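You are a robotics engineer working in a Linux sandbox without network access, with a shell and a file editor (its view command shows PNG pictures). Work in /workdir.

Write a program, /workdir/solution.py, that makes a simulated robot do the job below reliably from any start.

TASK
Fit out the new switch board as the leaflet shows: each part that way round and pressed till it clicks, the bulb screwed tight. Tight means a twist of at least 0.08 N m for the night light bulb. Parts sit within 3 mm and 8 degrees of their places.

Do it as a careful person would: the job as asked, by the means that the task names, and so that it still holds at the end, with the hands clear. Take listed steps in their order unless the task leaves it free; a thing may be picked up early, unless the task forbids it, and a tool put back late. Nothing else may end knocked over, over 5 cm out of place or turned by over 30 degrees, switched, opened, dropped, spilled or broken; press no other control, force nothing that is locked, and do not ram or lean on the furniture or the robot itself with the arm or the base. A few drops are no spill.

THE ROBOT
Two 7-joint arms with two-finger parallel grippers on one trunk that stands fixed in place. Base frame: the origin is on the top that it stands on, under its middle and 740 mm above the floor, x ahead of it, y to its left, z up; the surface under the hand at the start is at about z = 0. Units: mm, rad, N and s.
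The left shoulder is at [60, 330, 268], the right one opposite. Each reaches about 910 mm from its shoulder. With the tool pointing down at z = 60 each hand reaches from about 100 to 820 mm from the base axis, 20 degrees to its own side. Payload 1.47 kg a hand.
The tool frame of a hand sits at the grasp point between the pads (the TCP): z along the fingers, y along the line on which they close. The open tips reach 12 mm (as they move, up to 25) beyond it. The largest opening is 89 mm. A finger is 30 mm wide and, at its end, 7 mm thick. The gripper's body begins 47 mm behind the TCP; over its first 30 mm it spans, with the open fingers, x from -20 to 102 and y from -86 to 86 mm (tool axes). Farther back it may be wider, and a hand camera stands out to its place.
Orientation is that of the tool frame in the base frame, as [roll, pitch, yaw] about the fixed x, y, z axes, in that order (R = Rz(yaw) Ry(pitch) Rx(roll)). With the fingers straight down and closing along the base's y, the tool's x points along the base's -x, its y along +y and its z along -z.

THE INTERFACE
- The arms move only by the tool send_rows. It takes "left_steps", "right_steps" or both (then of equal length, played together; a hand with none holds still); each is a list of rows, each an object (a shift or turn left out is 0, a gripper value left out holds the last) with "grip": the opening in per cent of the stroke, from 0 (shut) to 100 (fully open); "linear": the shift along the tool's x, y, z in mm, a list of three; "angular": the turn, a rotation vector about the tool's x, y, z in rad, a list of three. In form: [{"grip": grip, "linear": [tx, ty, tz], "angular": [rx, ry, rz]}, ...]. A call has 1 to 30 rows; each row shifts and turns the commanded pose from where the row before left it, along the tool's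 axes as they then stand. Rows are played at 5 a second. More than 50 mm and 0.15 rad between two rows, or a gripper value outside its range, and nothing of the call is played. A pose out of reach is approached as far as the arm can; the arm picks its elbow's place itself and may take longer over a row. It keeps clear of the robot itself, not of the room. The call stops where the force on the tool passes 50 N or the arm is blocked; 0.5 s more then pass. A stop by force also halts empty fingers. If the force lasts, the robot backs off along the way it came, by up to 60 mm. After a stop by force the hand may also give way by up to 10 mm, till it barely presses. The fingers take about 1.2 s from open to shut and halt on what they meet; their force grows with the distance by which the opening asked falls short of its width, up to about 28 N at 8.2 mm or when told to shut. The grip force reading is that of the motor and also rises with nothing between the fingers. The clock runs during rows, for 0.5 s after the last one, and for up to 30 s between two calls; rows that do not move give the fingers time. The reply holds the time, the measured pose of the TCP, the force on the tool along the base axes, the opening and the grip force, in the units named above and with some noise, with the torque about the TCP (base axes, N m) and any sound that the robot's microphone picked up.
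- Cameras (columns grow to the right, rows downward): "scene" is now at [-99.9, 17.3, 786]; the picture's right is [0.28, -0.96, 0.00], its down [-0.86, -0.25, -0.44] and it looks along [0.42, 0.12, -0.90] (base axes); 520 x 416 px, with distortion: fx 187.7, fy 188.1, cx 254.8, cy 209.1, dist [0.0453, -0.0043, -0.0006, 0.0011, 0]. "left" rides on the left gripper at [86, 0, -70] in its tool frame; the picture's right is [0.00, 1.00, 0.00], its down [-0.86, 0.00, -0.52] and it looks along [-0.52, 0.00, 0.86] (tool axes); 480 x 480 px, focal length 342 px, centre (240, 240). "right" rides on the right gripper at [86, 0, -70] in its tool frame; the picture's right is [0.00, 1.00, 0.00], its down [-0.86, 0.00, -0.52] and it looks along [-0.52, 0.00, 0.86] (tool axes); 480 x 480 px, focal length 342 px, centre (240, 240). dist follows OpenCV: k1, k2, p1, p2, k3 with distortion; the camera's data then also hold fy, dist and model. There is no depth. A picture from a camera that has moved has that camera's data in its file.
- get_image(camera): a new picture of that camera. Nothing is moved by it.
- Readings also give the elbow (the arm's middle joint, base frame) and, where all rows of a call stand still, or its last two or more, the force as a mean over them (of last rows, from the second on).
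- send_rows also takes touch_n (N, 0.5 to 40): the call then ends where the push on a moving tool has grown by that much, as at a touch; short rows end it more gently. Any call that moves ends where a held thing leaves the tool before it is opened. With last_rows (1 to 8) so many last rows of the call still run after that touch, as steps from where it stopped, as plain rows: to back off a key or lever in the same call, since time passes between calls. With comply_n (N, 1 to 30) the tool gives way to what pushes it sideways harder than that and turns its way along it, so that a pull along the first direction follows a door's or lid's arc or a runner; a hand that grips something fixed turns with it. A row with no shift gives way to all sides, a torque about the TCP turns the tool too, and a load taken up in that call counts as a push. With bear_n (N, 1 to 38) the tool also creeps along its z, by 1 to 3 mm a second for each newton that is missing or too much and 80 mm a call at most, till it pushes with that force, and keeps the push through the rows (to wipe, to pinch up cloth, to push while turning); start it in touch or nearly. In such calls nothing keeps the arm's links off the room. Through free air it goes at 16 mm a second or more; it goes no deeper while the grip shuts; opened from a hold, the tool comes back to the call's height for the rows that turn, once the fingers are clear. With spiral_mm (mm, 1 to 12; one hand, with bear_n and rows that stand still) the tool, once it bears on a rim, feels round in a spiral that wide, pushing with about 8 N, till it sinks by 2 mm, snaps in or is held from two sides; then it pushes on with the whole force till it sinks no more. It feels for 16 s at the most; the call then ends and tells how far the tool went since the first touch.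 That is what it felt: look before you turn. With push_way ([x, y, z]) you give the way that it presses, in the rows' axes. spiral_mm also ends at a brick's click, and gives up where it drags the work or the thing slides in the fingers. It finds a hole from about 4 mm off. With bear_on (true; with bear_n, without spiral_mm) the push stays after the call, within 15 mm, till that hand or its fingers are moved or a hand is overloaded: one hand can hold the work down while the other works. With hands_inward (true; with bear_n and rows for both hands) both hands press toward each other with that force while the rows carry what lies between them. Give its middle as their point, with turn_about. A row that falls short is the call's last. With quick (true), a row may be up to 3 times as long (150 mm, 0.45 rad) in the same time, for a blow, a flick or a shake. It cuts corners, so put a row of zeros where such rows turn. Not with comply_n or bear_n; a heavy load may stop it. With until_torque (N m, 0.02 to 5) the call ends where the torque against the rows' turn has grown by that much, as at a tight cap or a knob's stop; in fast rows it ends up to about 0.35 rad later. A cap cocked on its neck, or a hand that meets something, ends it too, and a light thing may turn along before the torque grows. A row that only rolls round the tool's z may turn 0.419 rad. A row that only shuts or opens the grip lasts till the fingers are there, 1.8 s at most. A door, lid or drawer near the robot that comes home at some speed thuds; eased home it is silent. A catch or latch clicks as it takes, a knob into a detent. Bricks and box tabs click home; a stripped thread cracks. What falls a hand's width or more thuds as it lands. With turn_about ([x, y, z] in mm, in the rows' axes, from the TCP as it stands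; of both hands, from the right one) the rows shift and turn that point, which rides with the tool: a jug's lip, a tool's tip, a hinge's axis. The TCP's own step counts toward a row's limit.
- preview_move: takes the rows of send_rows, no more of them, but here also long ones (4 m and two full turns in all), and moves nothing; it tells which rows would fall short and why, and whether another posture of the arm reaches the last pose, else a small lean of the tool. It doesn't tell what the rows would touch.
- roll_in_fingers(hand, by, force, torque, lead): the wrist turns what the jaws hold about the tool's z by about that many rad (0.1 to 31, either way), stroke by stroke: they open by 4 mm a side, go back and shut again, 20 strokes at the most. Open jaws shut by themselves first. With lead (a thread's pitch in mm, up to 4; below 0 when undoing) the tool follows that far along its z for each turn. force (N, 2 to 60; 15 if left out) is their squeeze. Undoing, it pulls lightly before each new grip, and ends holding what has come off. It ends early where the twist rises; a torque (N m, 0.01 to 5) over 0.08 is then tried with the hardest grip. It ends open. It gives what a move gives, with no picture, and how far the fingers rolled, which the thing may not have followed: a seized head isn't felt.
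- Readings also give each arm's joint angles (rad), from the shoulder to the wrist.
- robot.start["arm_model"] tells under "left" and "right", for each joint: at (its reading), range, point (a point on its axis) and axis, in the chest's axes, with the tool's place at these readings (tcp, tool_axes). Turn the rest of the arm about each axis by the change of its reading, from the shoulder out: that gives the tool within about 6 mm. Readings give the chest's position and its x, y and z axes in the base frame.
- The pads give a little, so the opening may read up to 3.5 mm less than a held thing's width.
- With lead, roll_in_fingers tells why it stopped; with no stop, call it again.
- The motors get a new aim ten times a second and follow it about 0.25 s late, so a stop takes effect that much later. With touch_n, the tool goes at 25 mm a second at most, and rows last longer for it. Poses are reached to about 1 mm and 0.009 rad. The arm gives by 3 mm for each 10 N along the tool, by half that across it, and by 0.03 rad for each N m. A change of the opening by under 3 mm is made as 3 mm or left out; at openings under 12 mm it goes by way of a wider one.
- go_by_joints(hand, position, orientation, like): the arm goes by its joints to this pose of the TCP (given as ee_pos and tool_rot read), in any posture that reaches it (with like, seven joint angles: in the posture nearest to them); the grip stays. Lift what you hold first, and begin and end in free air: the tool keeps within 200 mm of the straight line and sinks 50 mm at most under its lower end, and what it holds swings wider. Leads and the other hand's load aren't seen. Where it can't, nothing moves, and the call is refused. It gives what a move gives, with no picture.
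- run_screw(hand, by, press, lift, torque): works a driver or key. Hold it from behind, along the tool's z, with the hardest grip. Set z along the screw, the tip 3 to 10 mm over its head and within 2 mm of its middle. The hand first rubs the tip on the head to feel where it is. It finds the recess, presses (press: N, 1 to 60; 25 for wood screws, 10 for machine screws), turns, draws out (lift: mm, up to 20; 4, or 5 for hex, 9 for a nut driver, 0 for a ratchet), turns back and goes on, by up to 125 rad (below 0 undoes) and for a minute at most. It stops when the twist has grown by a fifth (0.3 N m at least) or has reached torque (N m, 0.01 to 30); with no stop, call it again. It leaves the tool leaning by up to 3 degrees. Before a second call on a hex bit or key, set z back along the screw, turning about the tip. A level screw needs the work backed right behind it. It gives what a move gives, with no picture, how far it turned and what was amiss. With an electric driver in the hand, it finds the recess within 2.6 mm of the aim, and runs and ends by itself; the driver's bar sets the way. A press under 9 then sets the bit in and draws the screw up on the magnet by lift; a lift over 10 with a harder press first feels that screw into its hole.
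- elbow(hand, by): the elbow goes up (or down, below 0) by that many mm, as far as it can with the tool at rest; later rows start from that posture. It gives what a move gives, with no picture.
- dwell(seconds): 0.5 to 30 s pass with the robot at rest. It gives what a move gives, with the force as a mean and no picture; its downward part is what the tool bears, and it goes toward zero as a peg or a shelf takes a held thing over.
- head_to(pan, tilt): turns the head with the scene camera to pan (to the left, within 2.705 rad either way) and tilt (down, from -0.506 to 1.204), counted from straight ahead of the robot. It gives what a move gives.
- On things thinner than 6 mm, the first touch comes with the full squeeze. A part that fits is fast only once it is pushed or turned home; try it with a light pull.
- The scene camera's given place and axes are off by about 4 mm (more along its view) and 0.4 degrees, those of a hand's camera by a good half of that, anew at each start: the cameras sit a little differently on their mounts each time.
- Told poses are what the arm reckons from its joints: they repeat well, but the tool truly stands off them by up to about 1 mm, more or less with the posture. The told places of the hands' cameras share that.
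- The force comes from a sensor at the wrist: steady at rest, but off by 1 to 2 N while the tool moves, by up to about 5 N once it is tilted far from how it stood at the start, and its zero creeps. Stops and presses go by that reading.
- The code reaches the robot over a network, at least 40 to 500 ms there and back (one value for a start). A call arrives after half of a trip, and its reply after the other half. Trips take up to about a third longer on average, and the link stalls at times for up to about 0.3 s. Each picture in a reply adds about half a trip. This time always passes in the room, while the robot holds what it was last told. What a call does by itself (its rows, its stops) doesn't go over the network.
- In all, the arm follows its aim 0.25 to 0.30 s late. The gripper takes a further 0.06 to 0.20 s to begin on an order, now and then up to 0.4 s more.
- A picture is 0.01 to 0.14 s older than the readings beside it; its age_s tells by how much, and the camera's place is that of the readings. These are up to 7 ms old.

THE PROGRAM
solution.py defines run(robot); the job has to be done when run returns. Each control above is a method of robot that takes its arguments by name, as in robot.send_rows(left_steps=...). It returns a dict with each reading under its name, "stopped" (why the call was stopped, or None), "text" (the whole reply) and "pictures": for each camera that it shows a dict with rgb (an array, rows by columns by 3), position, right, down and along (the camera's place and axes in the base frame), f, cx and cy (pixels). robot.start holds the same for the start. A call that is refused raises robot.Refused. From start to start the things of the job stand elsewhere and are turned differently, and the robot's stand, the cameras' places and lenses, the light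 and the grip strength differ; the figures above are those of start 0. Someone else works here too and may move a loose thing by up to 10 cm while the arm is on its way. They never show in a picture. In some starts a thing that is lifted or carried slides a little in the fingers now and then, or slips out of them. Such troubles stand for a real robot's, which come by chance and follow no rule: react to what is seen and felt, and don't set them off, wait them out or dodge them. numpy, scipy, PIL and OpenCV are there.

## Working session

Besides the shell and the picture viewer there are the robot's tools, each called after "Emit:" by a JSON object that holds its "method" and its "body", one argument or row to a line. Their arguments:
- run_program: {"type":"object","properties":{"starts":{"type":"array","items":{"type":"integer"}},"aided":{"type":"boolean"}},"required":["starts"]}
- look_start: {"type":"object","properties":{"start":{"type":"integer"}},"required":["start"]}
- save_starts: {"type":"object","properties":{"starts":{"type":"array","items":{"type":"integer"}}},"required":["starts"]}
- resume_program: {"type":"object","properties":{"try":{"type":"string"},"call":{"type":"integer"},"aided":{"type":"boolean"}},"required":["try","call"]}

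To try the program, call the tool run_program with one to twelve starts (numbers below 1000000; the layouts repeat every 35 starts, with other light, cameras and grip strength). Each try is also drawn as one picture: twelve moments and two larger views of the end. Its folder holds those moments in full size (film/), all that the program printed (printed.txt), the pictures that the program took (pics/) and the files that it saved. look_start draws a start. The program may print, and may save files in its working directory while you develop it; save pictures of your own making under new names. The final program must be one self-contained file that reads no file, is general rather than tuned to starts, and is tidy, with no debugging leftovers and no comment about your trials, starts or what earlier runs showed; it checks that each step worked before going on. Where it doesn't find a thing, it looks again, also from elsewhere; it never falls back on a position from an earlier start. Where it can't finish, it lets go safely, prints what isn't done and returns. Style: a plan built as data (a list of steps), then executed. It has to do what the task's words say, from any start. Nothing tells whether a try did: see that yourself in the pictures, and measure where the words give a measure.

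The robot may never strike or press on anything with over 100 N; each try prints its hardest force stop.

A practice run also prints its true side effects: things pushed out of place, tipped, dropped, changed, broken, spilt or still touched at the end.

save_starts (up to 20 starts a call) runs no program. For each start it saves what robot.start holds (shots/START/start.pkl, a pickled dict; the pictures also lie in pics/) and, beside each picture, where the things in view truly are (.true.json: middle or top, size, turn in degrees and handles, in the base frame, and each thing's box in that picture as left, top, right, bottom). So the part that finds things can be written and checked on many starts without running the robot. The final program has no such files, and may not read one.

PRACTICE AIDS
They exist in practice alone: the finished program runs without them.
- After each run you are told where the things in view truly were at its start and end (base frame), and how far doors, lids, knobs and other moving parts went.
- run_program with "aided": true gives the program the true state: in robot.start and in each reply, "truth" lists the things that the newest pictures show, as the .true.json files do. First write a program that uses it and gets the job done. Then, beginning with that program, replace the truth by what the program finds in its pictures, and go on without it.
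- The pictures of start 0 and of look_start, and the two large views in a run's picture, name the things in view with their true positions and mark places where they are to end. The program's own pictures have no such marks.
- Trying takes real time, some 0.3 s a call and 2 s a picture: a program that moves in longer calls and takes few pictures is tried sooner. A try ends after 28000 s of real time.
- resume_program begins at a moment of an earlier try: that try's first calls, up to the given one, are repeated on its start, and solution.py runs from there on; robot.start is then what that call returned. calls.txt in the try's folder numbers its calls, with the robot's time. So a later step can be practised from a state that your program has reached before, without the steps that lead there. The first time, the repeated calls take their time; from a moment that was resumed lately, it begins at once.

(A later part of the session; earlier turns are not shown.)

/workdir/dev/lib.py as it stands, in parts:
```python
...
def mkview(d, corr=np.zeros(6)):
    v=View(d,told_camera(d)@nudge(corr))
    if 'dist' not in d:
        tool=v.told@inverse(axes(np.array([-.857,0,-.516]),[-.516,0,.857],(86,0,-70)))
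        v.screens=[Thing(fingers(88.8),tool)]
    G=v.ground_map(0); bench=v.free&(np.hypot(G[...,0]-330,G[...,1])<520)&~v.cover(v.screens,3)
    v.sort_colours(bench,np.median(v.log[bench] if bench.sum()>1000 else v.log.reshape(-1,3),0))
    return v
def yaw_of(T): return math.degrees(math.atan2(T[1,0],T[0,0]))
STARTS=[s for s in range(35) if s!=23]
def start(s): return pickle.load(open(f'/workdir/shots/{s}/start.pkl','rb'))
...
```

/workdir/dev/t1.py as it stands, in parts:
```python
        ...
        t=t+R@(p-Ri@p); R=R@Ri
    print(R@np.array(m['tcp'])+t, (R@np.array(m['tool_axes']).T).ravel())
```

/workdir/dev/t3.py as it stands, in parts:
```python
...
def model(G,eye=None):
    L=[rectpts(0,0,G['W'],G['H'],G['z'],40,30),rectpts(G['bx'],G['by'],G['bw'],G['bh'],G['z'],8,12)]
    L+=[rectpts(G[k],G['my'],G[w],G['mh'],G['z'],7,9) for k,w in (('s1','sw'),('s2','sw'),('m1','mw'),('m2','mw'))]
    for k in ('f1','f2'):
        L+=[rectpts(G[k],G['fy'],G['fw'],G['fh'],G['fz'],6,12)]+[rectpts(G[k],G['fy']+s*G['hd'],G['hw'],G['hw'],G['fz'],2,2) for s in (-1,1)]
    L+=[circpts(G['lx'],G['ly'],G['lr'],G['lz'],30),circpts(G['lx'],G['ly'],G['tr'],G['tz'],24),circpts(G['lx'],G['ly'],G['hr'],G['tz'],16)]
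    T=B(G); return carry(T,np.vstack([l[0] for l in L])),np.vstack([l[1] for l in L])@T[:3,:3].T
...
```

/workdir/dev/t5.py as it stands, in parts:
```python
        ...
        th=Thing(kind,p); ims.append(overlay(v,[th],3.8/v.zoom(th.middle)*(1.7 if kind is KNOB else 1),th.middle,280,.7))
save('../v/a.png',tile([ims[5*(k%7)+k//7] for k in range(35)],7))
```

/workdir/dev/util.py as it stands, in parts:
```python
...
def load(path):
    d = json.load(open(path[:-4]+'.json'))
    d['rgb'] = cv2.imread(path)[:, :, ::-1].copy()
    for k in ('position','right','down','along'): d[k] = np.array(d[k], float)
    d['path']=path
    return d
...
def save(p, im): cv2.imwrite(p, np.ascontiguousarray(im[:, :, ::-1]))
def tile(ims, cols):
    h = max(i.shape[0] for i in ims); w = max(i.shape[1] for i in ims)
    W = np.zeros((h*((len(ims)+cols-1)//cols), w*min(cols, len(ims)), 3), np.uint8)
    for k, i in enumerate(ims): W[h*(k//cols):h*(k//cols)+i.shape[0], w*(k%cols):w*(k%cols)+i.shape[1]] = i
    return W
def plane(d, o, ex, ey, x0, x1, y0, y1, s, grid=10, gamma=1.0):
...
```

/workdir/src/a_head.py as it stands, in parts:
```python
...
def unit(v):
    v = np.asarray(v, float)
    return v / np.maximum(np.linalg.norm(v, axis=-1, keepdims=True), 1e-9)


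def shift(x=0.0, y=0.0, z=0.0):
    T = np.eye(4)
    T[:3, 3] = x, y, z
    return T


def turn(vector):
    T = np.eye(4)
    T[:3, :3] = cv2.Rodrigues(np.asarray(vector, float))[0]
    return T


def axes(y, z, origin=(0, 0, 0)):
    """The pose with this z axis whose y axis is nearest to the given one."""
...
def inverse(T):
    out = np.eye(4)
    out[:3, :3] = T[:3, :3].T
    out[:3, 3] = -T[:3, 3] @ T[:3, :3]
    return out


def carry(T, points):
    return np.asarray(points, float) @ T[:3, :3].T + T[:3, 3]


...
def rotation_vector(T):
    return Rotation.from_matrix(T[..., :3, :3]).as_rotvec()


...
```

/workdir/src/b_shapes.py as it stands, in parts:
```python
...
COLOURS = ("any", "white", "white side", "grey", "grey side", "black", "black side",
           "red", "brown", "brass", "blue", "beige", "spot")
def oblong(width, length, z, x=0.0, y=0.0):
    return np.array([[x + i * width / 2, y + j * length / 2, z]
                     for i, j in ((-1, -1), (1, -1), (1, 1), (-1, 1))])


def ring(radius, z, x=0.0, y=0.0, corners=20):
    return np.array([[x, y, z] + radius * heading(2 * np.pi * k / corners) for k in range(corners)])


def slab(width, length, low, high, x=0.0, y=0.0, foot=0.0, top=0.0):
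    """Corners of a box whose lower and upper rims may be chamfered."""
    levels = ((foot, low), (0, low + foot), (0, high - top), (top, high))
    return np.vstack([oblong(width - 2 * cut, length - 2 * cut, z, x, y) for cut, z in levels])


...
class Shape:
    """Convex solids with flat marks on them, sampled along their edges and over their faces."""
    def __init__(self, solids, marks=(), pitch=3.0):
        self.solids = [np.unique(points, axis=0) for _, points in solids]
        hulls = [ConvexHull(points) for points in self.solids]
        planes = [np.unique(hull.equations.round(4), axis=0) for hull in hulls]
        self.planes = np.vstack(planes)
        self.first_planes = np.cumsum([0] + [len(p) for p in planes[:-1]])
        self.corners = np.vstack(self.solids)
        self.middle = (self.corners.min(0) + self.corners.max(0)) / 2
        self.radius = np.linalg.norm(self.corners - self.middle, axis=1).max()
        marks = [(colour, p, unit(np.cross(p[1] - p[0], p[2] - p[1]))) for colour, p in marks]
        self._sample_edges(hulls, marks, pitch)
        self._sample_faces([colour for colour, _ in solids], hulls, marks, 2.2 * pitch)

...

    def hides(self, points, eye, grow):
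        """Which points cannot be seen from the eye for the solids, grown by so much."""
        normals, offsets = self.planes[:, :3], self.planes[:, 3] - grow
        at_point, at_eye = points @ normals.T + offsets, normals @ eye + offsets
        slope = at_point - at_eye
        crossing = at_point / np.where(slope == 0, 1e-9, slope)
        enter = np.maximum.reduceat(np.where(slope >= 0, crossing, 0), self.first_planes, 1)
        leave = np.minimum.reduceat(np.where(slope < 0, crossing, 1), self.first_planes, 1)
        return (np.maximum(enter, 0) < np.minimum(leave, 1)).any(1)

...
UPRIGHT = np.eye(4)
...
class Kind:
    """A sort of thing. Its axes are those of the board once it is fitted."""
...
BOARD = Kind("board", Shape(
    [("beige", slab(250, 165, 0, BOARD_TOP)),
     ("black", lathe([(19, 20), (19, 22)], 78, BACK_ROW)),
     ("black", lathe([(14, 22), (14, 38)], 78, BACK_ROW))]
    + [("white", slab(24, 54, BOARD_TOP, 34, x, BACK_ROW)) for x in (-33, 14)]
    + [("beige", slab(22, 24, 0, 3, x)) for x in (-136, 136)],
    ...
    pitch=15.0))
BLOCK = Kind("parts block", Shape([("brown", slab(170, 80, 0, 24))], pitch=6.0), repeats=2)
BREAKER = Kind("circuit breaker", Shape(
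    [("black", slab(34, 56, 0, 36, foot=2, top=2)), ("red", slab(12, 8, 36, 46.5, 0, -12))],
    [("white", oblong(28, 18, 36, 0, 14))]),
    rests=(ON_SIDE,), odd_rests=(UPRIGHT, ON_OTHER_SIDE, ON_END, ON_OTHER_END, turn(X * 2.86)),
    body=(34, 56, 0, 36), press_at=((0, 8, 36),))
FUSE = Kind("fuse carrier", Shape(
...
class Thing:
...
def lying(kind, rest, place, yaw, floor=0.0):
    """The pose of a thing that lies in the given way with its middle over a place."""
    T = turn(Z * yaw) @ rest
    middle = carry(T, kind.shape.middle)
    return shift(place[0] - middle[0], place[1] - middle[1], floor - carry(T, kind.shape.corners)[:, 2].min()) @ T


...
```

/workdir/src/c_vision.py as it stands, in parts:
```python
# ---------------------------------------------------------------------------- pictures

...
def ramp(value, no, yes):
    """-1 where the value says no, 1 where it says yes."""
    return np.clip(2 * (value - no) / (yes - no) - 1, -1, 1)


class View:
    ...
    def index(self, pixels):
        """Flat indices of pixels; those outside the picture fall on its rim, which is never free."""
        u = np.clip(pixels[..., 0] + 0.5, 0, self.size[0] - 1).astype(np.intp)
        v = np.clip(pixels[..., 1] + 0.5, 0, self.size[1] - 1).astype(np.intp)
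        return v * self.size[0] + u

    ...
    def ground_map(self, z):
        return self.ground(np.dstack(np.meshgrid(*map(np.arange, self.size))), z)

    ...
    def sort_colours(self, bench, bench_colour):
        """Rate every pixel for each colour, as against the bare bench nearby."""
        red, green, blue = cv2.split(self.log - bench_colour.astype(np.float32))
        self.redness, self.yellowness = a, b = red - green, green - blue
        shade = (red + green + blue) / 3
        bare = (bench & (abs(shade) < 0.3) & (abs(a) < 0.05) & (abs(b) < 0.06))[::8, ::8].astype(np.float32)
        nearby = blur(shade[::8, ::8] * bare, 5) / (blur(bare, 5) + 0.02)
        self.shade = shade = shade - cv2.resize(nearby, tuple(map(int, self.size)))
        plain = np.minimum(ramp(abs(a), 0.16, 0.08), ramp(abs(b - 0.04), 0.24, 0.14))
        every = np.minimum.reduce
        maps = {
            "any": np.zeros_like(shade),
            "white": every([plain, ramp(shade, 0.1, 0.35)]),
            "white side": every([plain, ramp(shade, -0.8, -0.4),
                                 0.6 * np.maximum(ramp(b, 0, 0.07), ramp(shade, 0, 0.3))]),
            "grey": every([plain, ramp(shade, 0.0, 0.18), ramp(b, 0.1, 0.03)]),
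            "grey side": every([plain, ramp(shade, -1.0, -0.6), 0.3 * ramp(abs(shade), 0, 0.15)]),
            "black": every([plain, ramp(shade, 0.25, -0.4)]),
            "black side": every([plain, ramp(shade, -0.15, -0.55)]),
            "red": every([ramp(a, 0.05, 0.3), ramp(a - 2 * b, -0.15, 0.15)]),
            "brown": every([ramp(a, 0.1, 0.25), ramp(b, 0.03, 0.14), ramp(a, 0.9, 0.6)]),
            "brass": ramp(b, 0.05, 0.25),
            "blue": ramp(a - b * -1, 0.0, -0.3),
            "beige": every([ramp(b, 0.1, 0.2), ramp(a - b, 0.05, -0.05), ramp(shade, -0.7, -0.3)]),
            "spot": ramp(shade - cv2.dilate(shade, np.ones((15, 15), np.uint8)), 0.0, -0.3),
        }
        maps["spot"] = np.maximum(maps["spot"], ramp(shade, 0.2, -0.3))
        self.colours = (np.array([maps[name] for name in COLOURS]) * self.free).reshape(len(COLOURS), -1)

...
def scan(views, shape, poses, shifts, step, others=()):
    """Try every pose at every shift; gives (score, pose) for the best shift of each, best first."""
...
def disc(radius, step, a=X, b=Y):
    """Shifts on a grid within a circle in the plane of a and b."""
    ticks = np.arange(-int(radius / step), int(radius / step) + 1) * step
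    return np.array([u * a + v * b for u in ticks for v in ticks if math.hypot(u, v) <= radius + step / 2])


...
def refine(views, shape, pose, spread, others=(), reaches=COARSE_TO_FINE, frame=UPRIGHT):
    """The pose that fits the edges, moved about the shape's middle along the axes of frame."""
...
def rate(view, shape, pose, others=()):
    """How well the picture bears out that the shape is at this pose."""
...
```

```bash
cd /workdir && cat > src/d_arm.py <<'E'
# ---------------------------------------------------------------------------- arms

# The links of the right arm with all joints at zero, from its shoulder:
# the joints before the link, the two ends of its axis, and its radius.
LINKS = (
    (0, (0, 0, -250), (0, 0, -70), 50), (1, (0, 0, 0), (0, 70, 0), 54),
    (2, (0, 75, 0), (0, 75, 105), 52), (2, (0, 40, 105), (0, 0, 105), 52),
    (3, (0, 0, 150), (0, 0, 200), 48), (3, (20, 0, 240), (52, 10, 293), 52),
    (4, (52, -30, 293), (52, -65, 293), 52), (4, (26, -65, 315), (-25, -65, 360), 50),
    (4, (-25, -10, 360), (-25, 0, 410), 50), (5, (-25, 0, 450), (-25, 0, 520), 46),
    (5, (-25, -45, 545), (-25, -60, 635), 42), (6, (-25, 0, 635), (-101, 0, 625), 44),
    (6, (-101, 0, 660), (-101, 0, 720), 44))
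REACH = 915.0


class Arm:
    """The kinematics of one arm. Postures may come in batches."""

    def __init__(self, model, chest):
        undone, twists, self.points, self.axes = np.eye(4), [], [], []
        for point, axis, angle in zip(carry(chest, model["point"]), unit(model["axis"]), model["at"]):
            axis = chest[:3, :3] @ axis
            self.points.append(carry(undone, point))
            self.axes.append(undone[:3, :3] @ axis)
            undone = undone @ shift(*point) @ turn(-axis * angle) @ shift(*-point)
            twist = np.zeros((4, 4))
            twist[:3, :3] = np.cross(np.eye(3), self.axes[-1])
            twist[:3, 3] = -twist[:3, :3] @ self.points[-1]
            twists.append(twist)
        self.points, self.axes, self.twists = np.array(self.points), np.array(self.axes), np.array(twists)
        self.home = undone @ chest @ axes(np.array(model["tool_axes"][1]), model["tool_axes"][2], model["tcp"])
        self.low, self.high = np.array(model["range"]).T
        self.shoulder = self.points[0]
        mirror = np.array([1, np.sign(self.axes[0, 2]), 1])
        balls = [(link, *self.shoulder + mirror * point, radius) for link, a, b, radius in LINKS
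                 for point in np.linspace(a, b, 2 + int(math.dist(a, b) / 45))]
        self.link = np.array(balls)[:, 0].astype(int)
        self.link_balls = np.array(balls)[:, 1:]

    def frames(self, posture):
        """How each link has moved from where it is with all joints at zero."""
        angle = np.asarray(posture)[..., None, None]
        steps = np.eye(4) + np.sin(angle) * self.twists + (1 - np.cos(angle)) * (self.twists @ self.twists)
        frames = [np.broadcast_to(np.eye(4), steps[..., 0, :, :].shape)]
        for k in range(7):
            frames.append(frames[-1] @ steps[..., k, :, :])
        return np.stack(frames, -3)

    def tool(self, posture):
        return self.frames(posture)[..., 7, :, :] @ self.home

    def balls(self, posture):
        frames = self.frames(posture)[..., self.link, :3, :]
        centres = (frames[..., :3] @ self.link_balls[:, :3, None])[..., 0] + frames[..., 3]
        return np.concatenate([centres, np.broadcast_to(self.link_balls[:, 3:], centres[..., :1].shape)], -1)

    def jacobian(self, postures):
        """The tool's poses and how they change with the joints, with lengths in units of 300 mm."""
        frames = self.frames(postures)
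        tool = frames[:, 7] @ self.home
        axis = (frames[:, :7, :3, :3] @ self.axes[..., None])[..., 0]
        point = (frames[:, :7, :3, :3] @ self.points[..., None])[..., 0] + frames[:, :7, :3, 3]
        return tool, np.concatenate([np.cross(axis, tool[:, None, :3, 3] - point) / 300, axis], -1).swapaxes(1, 2)

    def solve(self, poses, seeds, rounds=25):
        """Postures near the seeds that reach the poses, and which of them truly do."""
        postures = np.array(seeds, float)
        for _ in range(rounds):
            tool, jacobian = self.jacobian(postures)
            miss = np.hstack([(poses[..., :3, 3] - tool[:, :3, 3]) / 300,
                              rotation_vector(poses[..., :3, :3] @ tool[:, :3, :3].swapaxes(1, 2))])
            size = np.linalg.norm(miss, axis=1)
            if size.max() < 1e-4:
                break
            square = jacobian @ jacobian.swapaxes(1, 2) + (1e-4 + 0.05 * size ** 2)[:, None, None] * np.eye(6)
            step = (jacobian.swapaxes(1, 2) @ np.linalg.solve(square, miss[..., None]))[..., 0]
            postures = np.clip(postures + np.clip(step, -0.8, 0.8), self.low, self.high)
        return postures, size < 2e-3

    def strain(self, postures):
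        """How awkward the postures are: near a limit or a singularity, or with the elbow low."""
        slack = np.minimum(postures - self.low, self.high - postures)
        deftness = np.linalg.svd(self.jacobian(postures)[1], compute_uv=False)[:, -1]
        frames = self.frames(postures)
        elbow, wrist = (frames[:, k, :3] @ np.append(self.points[k], 1) - self.shoulder for k in (3, 5))
        line = unit(wrist)
        out, up = (unit(v - line * np.sum(v * line, 1, keepdims=True)) for v in (elbow, Z))
        swivel = np.arccos(np.clip(np.sum(out * up, 1), -1, 1))
        return (4 * np.sum(np.maximum(1 - slack / 0.45, 0) ** 2, 1) + 6 * np.maximum(1 - deftness / 0.25, 0) ** 2
                + 0.5 * swivel ** 2 + np.maximum(abs(postures[:, 2]) - 1.6, 0))

    def postures(self, pose):
        """The distinct postures that reach a pose, with their strain, the easiest first."""
        offset = carry(pose, (0, 0, -200)) - self.shoulder
        bearing = math.atan2(offset[1], offset[0]) * self.axes[0, 2]
        seeds = [(bearing - 0.6 * swing, 0.2, swing, 1.6, roll, bend, spin)
                 for swing in (-1.2, -0.5, 0, 0.5, 1.2) for spin in (-1.9, 0, 1.9)
                 for roll, bend in ((0, 1.2), (1.6, 1.0), (-1.6, 1.0), (0, -0.7))]
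        postures, reached = self.solve(pose, np.clip(seeds, self.low, self.high))
        postures = postures[reached & (np.minimum(postures - self.low, self.high - postures).min(1) > 0.08)]
        if not len(postures):
            return postures, np.zeros(0)
        strain, kept = self.strain(postures), []
        for k in np.argsort(strain):
            if all(abs(postures[k] - postures[j]).max() > 0.2 for j in kept):
                kept.append(k)
        return postures[kept], strain[kept]


E
cd dev && python - <<'E'
from lib import *
s=start(0)
for h in ('left','right'):
    A=Arm(s['arm_model'][h],shift(0,0,268))
    q=np.array(s[h+'_joint angles']); print(A.tool(q)[:3], s[h+'_ee_pos'])
    t=time.time(); P,c=A.postures(A.tool(q)); print(time.time()-t); print(np.c_[P,c][:12], len(P), len(A.link))
print(np.array(start(24)['arm_model']['left']['tool_axes']))
E
```

```text
[[ -1.    -0.    -0.   334.31]
 [ -0.     1.     0.   510.06]
 [  0.     0.    -1.   360.13]] [334.5, 509.9, 359.7]
0.009680032730102539
[[-0.54 -0.5  -0.03  2.13 -0.02  1.51  2.58  0.  ]
 [-0.84 -0.51  0.19  2.13  0.09  1.52  2.46  0.01]
 [-1.05 -0.54  0.34  2.13  0.17  1.53  2.38  0.04]
 [-0.3  -0.51 -0.2   2.13 -0.1   1.52  2.67  0.09]
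 [-1.31 -0.6   0.51  2.12  0.28  1.56  2.26  0.11]
 [-1.53 -0.69  0.64  2.11  0.38  1.61  2.14  0.22]
 [-1.78 -0.82  0.74  2.09  0.52  1.7   1.99  0.42]
 [-0.09 -0.54 -0.35  2.13 -0.18  1.53  2.76  0.51]
 [ 1.54  0.72 -2.47  2.11  0.42  1.63  2.1   1.14]
 [ 1.27  0.88 -2.38  2.08  0.57  1.74  1.93  1.31]
 [ 0.23 -0.63 -0.56  2.12 -0.32  1.58  2.9   1.92]
 [ 1.21 -0.36 -1.4   1.67  2.78 -1.54 -0.17  3.35]] 13 42
[[ -1.    -0.    -0.   388.93]
 [ -0.     1.     0.    43.4 ]
 [  0.     0.    -1.   285.51]] [389.2, 43.6, 285.2]
0.008792638778686523
[[ 0.82  0.06  0.03  1.8  -0.    1.28 -2.29  0.  ]
 [ 1.16  0.07 -0.33  1.8   0.02  1.28 -2.31  0.  ]
 [ 0.48  0.07  0.38  1.8  -0.03  1.28 -2.27  0.  ]
 [ 1.38  0.08 -0.55  1.8   0.04  1.28 -2.32  0.  ]
 [ 0.14  0.09  0.74  1.8  -0.06  1.28 -2.25  0.  ]
 [-0.18  0.13  1.08  1.8  -0.12  1.28 -2.2   0.13]
 [ 1.88  0.13 -1.09  1.8   0.12  1.28 -2.39  0.14]
 [-0.45  0.53  1.59  1.77 -0.54  1.41 -1.9   0.2 ]
 [ 2.69 -0.44 -1.6   1.78 -0.45  1.37 -1.96  0.37]
 [-0.43  0.33  1.45  1.79 -0.33  1.33 -2.04  0.52]
 [ 2.07  0.23 -1.34  1.79  0.23  1.3  -2.47  0.73]
 [ 0.71  0.72  0.35  0.87  2.91 -1.58  0.97  5.32]] 13 42
[[-1. -0. -0.]
 [-0.  1. -0.]
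 [ 0. -0. -1.]]
```

```bash
cd /workdir && python - <<'E'
import re
p='src/b_shapes.py'; s=open(p).read()
s=s.replace('''[("black", slab(34, 56, 0, 36, foot=2, top=2)), ("red", slab(12, 8, 36, 46.5, 0, -12))],
    [("white", oblong(28, 18, 36, 0, 14))]),''','''[("black", slab(34, 56, 0, 38, foot=2, top=2)), ("red", slab(12, 8, 38, 47, 0, -12))],
    [("white", oblong(28, 18, 38, 0, 14))]),''').replace("body=(34, 56, 0, 36), press_at=((0, 8, 36),))","body=(34, 56, 0, 38), press_at=((0, 8, 38),))")
s=s.replace('''        self.radius = np.linalg.norm(self.corners - self.middle, axis=1).max()
''','''        self.half = self.corners.max(0) - self.middle
        self.radius = np.linalg.norm(self.corners - self.middle, axis=1).max()
        self.lows, self.highs = (np.array([end(p, axis=0) for p in self.solids]) for end in (np.min, np.max))
''')
s=s.replace('''    def hides(self, points, eye, grow):
        """Which points cannot''','''    def distance(self, points):
        """How far the points lie outside the solids, at the least."""
        to_planes = np.maximum.reduceat(points @ self.planes[:, :3].T + self.planes[:, 3], self.first_planes, 1)
        to_boxes = np.linalg.norm(points[:, None] - np.clip(points[:, None], self.lows, self.highs), axis=-1)
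        return np.where(to_boxes > 0, np.maximum(to_planes, to_boxes), to_planes).min(1)

    def hides(self, points, eye, grow):
        """Which points cannot''')
open(p,'w').write(s)
p='src/c_vision.py'; s=open(p).read()
s=s.replace("ramp(a - b * -1, 0.0, -0.3)","ramp(a + b, 0.0, -0.3)")
open(p,'w').write(s)
E
cat > src/e_room.py <<'E'
# ---------------------------------------------------------------------------- the room

def pole(radius, a, b):
    return np.vstack([ring(radius, z, x, y, 12) for x, y, z in (a, b)])


def fixture(name, solids, pose=UPRIGHT):
    return Thing(Kind(name, Shape([("any", points) for points in solids], pitch=300.0)), pose)


MAST = fixture("mast", [
    pole(53, (0, 0, 0), (0, 0, 82)), slab(224, 74, 78, 112, -20), pole(22, (0, 0, 100), (-155, 0, 710)),
    pole(22, (-155, 0, 710), (-155, 0, 880)), pole(80, (-120, 0, 740), (-120, 0, 900))])
FEET = [fixture("arm's foot", [pole(66, (60, y, 0), (60, y, 25)), slab(60, 70, 0, 70, -8, y)]) for y in (330, -330)]
FAR = 60.0          # clearances beyond this are all alike


def ball_gaps(balls, others):
    """For each ball, the gap to the nearest of the others."""
    a, b = balls[..., :3], others[..., :3]
    square = np.sum(a * a, -1)[..., None] + np.sum(b * b, -1)[..., None, :] - 2 * a @ b.swapaxes(-1, -2)
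    return (np.sqrt(np.maximum(square, 0)) - others[..., None, :, 3]).min(-1) - balls[..., 3]


def carry_balls(poses, balls):
    centres = balls[:, :3] @ poses[..., :3, :3].swapaxes(-1, -2) + poses[..., None, :3, 3]
    return np.concatenate([centres, np.broadcast_to(balls[:, 3:], centres[..., :1].shape)], -1)


class Room:
    """What is known of the bench and of the things on it."""

    def __init__(self):
        self.fixtures = [MAST, *FEET]
        self.board = None
        self.things = []

    def set_board(self, pose):
        self.board = Thing(BOARD, pose)
        self.things.append(self.board)
        self.fixtures.append(fixture("wall", [slab(4000, 200, 0, 1500, 0, WALL + 100)], pose))

    def others(self, *things):
        return [thing for thing in self.things if thing not in things]

    def gaps(self, balls, but=()):
        """For each ball, the gap to the bench or to the nearest thing on it."""
        flat = balls.reshape(-1, 4)
        gaps = np.minimum(flat[:, 2] - flat[:, 3], FAR)
        for thing in self.fixtures + self.others(*but):
            shape, local = thing.kind.shape, carry(inverse(thing.pose), flat[:, :3])
            near = np.flatnonzero((abs(local - shape.middle) - shape.half).max(1) - flat[:, 3] < gaps)
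            if len(near):
                gaps[near] = np.minimum(gaps[near], shape.distance(local[near]) - flat[near, 3])
        return gaps.reshape(balls.shape[:-1])


WALL = 440.0


E
cat > dev/t6.py <<'E'
from lib import *
# board pose in every start from the scene picture
res={}
ims=[]
for s in STARTS:
    st=start(s); t=time.time()
    vs=[mkview(st['pictures'][c]) for c in ('scene','left','right')]
    v=vs[0]
    m=(v.colours[COLOURS.index('beige')].reshape(v.free.shape)>0.3)
    G=v.ground_map(20); m&=(np.hypot(G[...,0]-300,G[...,1])<450)&(G[...,0]>100)
    m=cv2.morphologyEx(m.astype(np.uint8),cv2.MORPH_CLOSE,np.ones((5,5),np.uint8))
    lab,n=ndimage.label(m); 
    sizes=ndimage.sum(m,lab,range(1,n+1)); best=[]
    for k in np.argsort(-sizes)[:3]:
        c=G[lab==k+1].mean(0)
        best+=scan(vs,BOARD.shape,[lying(BOARD,UPRIGHT,c,a) for a in np.radians(np.arange(0,360,15))],disc(60,12),12)[:3]
    best.sort(key=lambda e:-e[0])
    c=[refine(vs,BOARD.shape,p,(10,10,0,0,0,.1)) for _,p in best[:3]]
    p=max(c,key=lambda p:sum(rate(v,BOARD.shape,p).score for v in vs))
    res[s]=p
    tr={t['name']:t for c in ('scene','left','right') for t in json.load(open(f'/workdir/shots/{s}/pics/000_{c}.true.json'))['things']}
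    L=tr.get('switch board leaflet'); K=tr.get('parts block')
    print(s,p[:2,3].round(0),round(yaw_of(p),1),'origin',inverse(p)[:2,3].round(0),'leaf',L and (carry(inverse(p),L['centre'])[:2].round(0),round(L['yaw']-yaw_of(p))),'block',K and carry(inverse(p),K['centre'])[:2].round(0),[round(rate(v,BOARD.shape,p).match,2) for v in vs],round(time.time()-t,1))
    d=dict(st['pictures']['scene']); 
    ims.append(plane(d,p[:3,3],p[:3,0],p[:3,1],-900,900,-600,600,.17,grid=100))
pickle.dump(res,open('boards.pkl','wb'))
save('../v/a.png',tile(ims,6))
E
cd dev && python t6.py
```

```text
0 [377. 197.] -134.9 origin [ 406. -128.] leaf (array([121., 321.]), 5) block [-238.  199.] [np.float64(0.54), np.float64(0.34), np.float64(0.67)] 1.0
1 [374. 193.] -135.0 origin [ 401. -128.] leaf (array([-51., 322.]), -8) block [-313.   -5.] [np.float64(0.62), np.float64(0.57), np.float64(0.42)] 1.7
2 [374. 195.] -135.6 origin [ 403. -122.] leaf (array([-40., 320.]), 8) block [-283.   78.] [np.float64(0.66), np.float64(0.51), np.float64(0.56)] 0.8
3 [374. 193.] -134.4 origin [ 399. -132.] leaf (array([-11., 323.]), 0) block [-268.   85.] [np.float64(0.4), np.float64(0.51), np.float64(0.59)] 1.5
4 [373. 197.] -134.7 origin [ 402. -126.] leaf (array([-35., 316.]), -13) block [-267.   87.] [np.float64(0.42), np.float64(0.61), np.float64(0.58)] 1.6
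5 [308. 191.] -137.1 origin [356. -70.] leaf (array([ 31., 328.]), 8) block [-270.   68.] [np.float64(0.62), np.float64(0.38), np.float64(0.35)] 1.0
6 [374. 190.] -134.9 origin [ 399. -131.] leaf (array([ 15., 319.]), -4) block [-270.   80.] [np.float64(0.56), np.float64(0.52), np.float64(0.77)] 1.3
7 [226. 120.] -135.0 origin [245. -75.] leaf (array([-121.,  296.]), 5) block [-282.   90.] [np.float64(0.64), np.float64(0.34), np.float64(-0.1)] 1.5
8 [303. 125.] -135.0 origin [ 303. -126.] leaf (array([ 64., 335.]), 2) block [-268.   84.] [np.float64(0.73), np.float64(0.62), np.float64(0.39)] 1.8
9 [280. 251.] -89.4 origin [ 248. -283.] leaf (array([ 85., 275.]), -4) block None [np.float64(0.66), np.float64(0.53), np.float64(0.48)] 1.5
10 [ 373. -195.] -46.4 origin [-398. -135.] leaf (array([ 89., 219.]), -1) block [-274.   78.] [np.float64(0.65), np.float64(0.19), np.float64(0.3)] 1.6
11 [337. 231.] -135.8 origin [402. -70.] leaf (array([ 23., 346.]), -2) block [-270.   81.] [np.float64(0.6), np.float64(0.53), np.float64(0.0)] 1.6
12 [374. 195.] -135.0 origin [ 403. -127.] leaf (array([ 28., 329.]), -6) block [-293.  114.] [np.float64(0.72), np.float64(0.53), np.float64(0.29)] 1.7
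13 [372. 196.] 45.1 origin [-402.  125.] leaf (array([ 130., -298.]), -179) block [267. -86.] [np.float64(0.53), np.float64(0.41), np.float64(0.55)] 1.2
14 [373. 198.] -134.9 origin [ 403. -125.] leaf (array([ 81., 334.]), 7) block [-266.   87.] [np.float64(0.7), np.float64(0.43), np.float64(0.37)] 1.6
15 [384. 185.] -135.8 origin [ 404. -135.] leaf (array([-73., 296.]), -1) block [-268.   65.] [np.float64(0.76), np.float64(0.37), np.float64(0.23)] 1.6
16 [298. 200.] -135.0 origin [352. -70.] leaf (array([-50., 341.]), 1) block [-268.   91.] [np.float64(0.66), np.float64(0.32), np.float64(0.53)] 1.4
17 [ 301. -195.] -44.7 origin [-351.  -73.] leaf (array([123., 314.]), -6) block [-249.   84.] [np.float64(0.68), np.float64(0.63), np.float64(0.38)] 1.4
18 [373. 194.] -134.6 origin [ 401. -129.] leaf (array([ 14., 311.]), -3) block [-224.   92.] [np.float64(0.55), np.float64(0.64), np.float64(0.74)] 1.2
19 [310. 122.] -133.3 origin [ 302. -142.] leaf (array([  8., 334.]), -5) block [-263.   84.] [np.float64(0.57), np.float64(0.29), np.float64(0.22)] 1.7
20 [297. 117.] -134.4 origin [ 292. -130.] leaf (array([-47., 310.]), 0) block [-277.   86.] [np.float64(0.7), np.float64(0.0), np.float64(0.39)] 1.8
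21 [372. 192.] -135.4 origin [ 400. -124.] leaf (array([-54., 322.]), -2) block [-272.   81.] [np.float64(0.54), np.float64(0.65), np.float64(0.48)] 1.7
22 [334. 224.] -134.9 origin [395. -78.] leaf (array([-39., 309.]), -2) block [-258.   78.] [np.float64(0.67), np.float64(0.66), np.float64(0.38)] 1.4
24 [408. 224.] -133.9 origin [ 445. -138.] leaf (array([148., 324.]), 3) block [-221.   85.] [np.float64(0.47), np.float64(0.25), np.float64(0.28)] 0.7
25 [370. 196.] -135.3 origin [ 401. -121.] leaf (array([  4., 312.]), 0) block [-270.   85.] [np.float64(0.66), np.float64(0.68), np.float64(0.48)] 1.6
26 [379. 193.] -134.9 origin [ 404. -132.] leaf (array([-85., 311.]), -12) block [-245.   77.] [np.float64(0.53), np.float64(0.34), np.float64(0.25)] 1.5
27 [375. 192.] -135.1 origin [ 402. -129.] leaf (array([ -7., 334.]), -2) block [-244.   13.] [np.float64(0.69), np.float64(0.6), np.float64(0.27)] 1.5
28 [372. 189.] -135.2 origin [ 397. -128.] leaf (array([ -4., 313.]), -3) block [-245.  128.] [np.float64(0.71), np.float64(0.61), np.float64(0.4)] 1.3
29 [369. 195.] -135.4 origin [ 400. -121.] leaf (array([ 88., 310.]), 1) block [-271.   85.] [np.float64(0.71), np.float64(0.57), np.float64(0.47)] 1.5
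30 [ 369. -196.] -45.3 origin [-399. -125.] leaf (array([ 40., 329.]), -4) block [-271.   86.] [np.float64(0.44), np.float64(0.32), np.float64(0.34)] 1.6
31 [340. 228.] -134.7 origin [402. -81.] leaf (array([-75., 328.]), 1) block [-268.   82.] [np.float64(0.66), np.float64(0.47), np.float64(0.41)] 1.6
32 [376. 191.] -133.9 origin [ 398. -139.] leaf (array([-36., 284.]), -2) block [-267.   85.] [np.float64(0.57), np.float64(0.38), np.float64(0.49)] 1.4
33 [ 377. -201.] -44.3 origin [-410. -119.] leaf (array([ 48., 312.]), -9) block [-278.   90.] [np.float64(0.72), np.float64(0.16), np.float64(0.3)] 1.6
34 [371. 191.] -135.1 origin [ 398. -127.] leaf (array([ 42., 330.]), 0) block [-272.   83.] [np.float64(0.7), np.float64(0.55), np.float64(0.57)] 1.5
```

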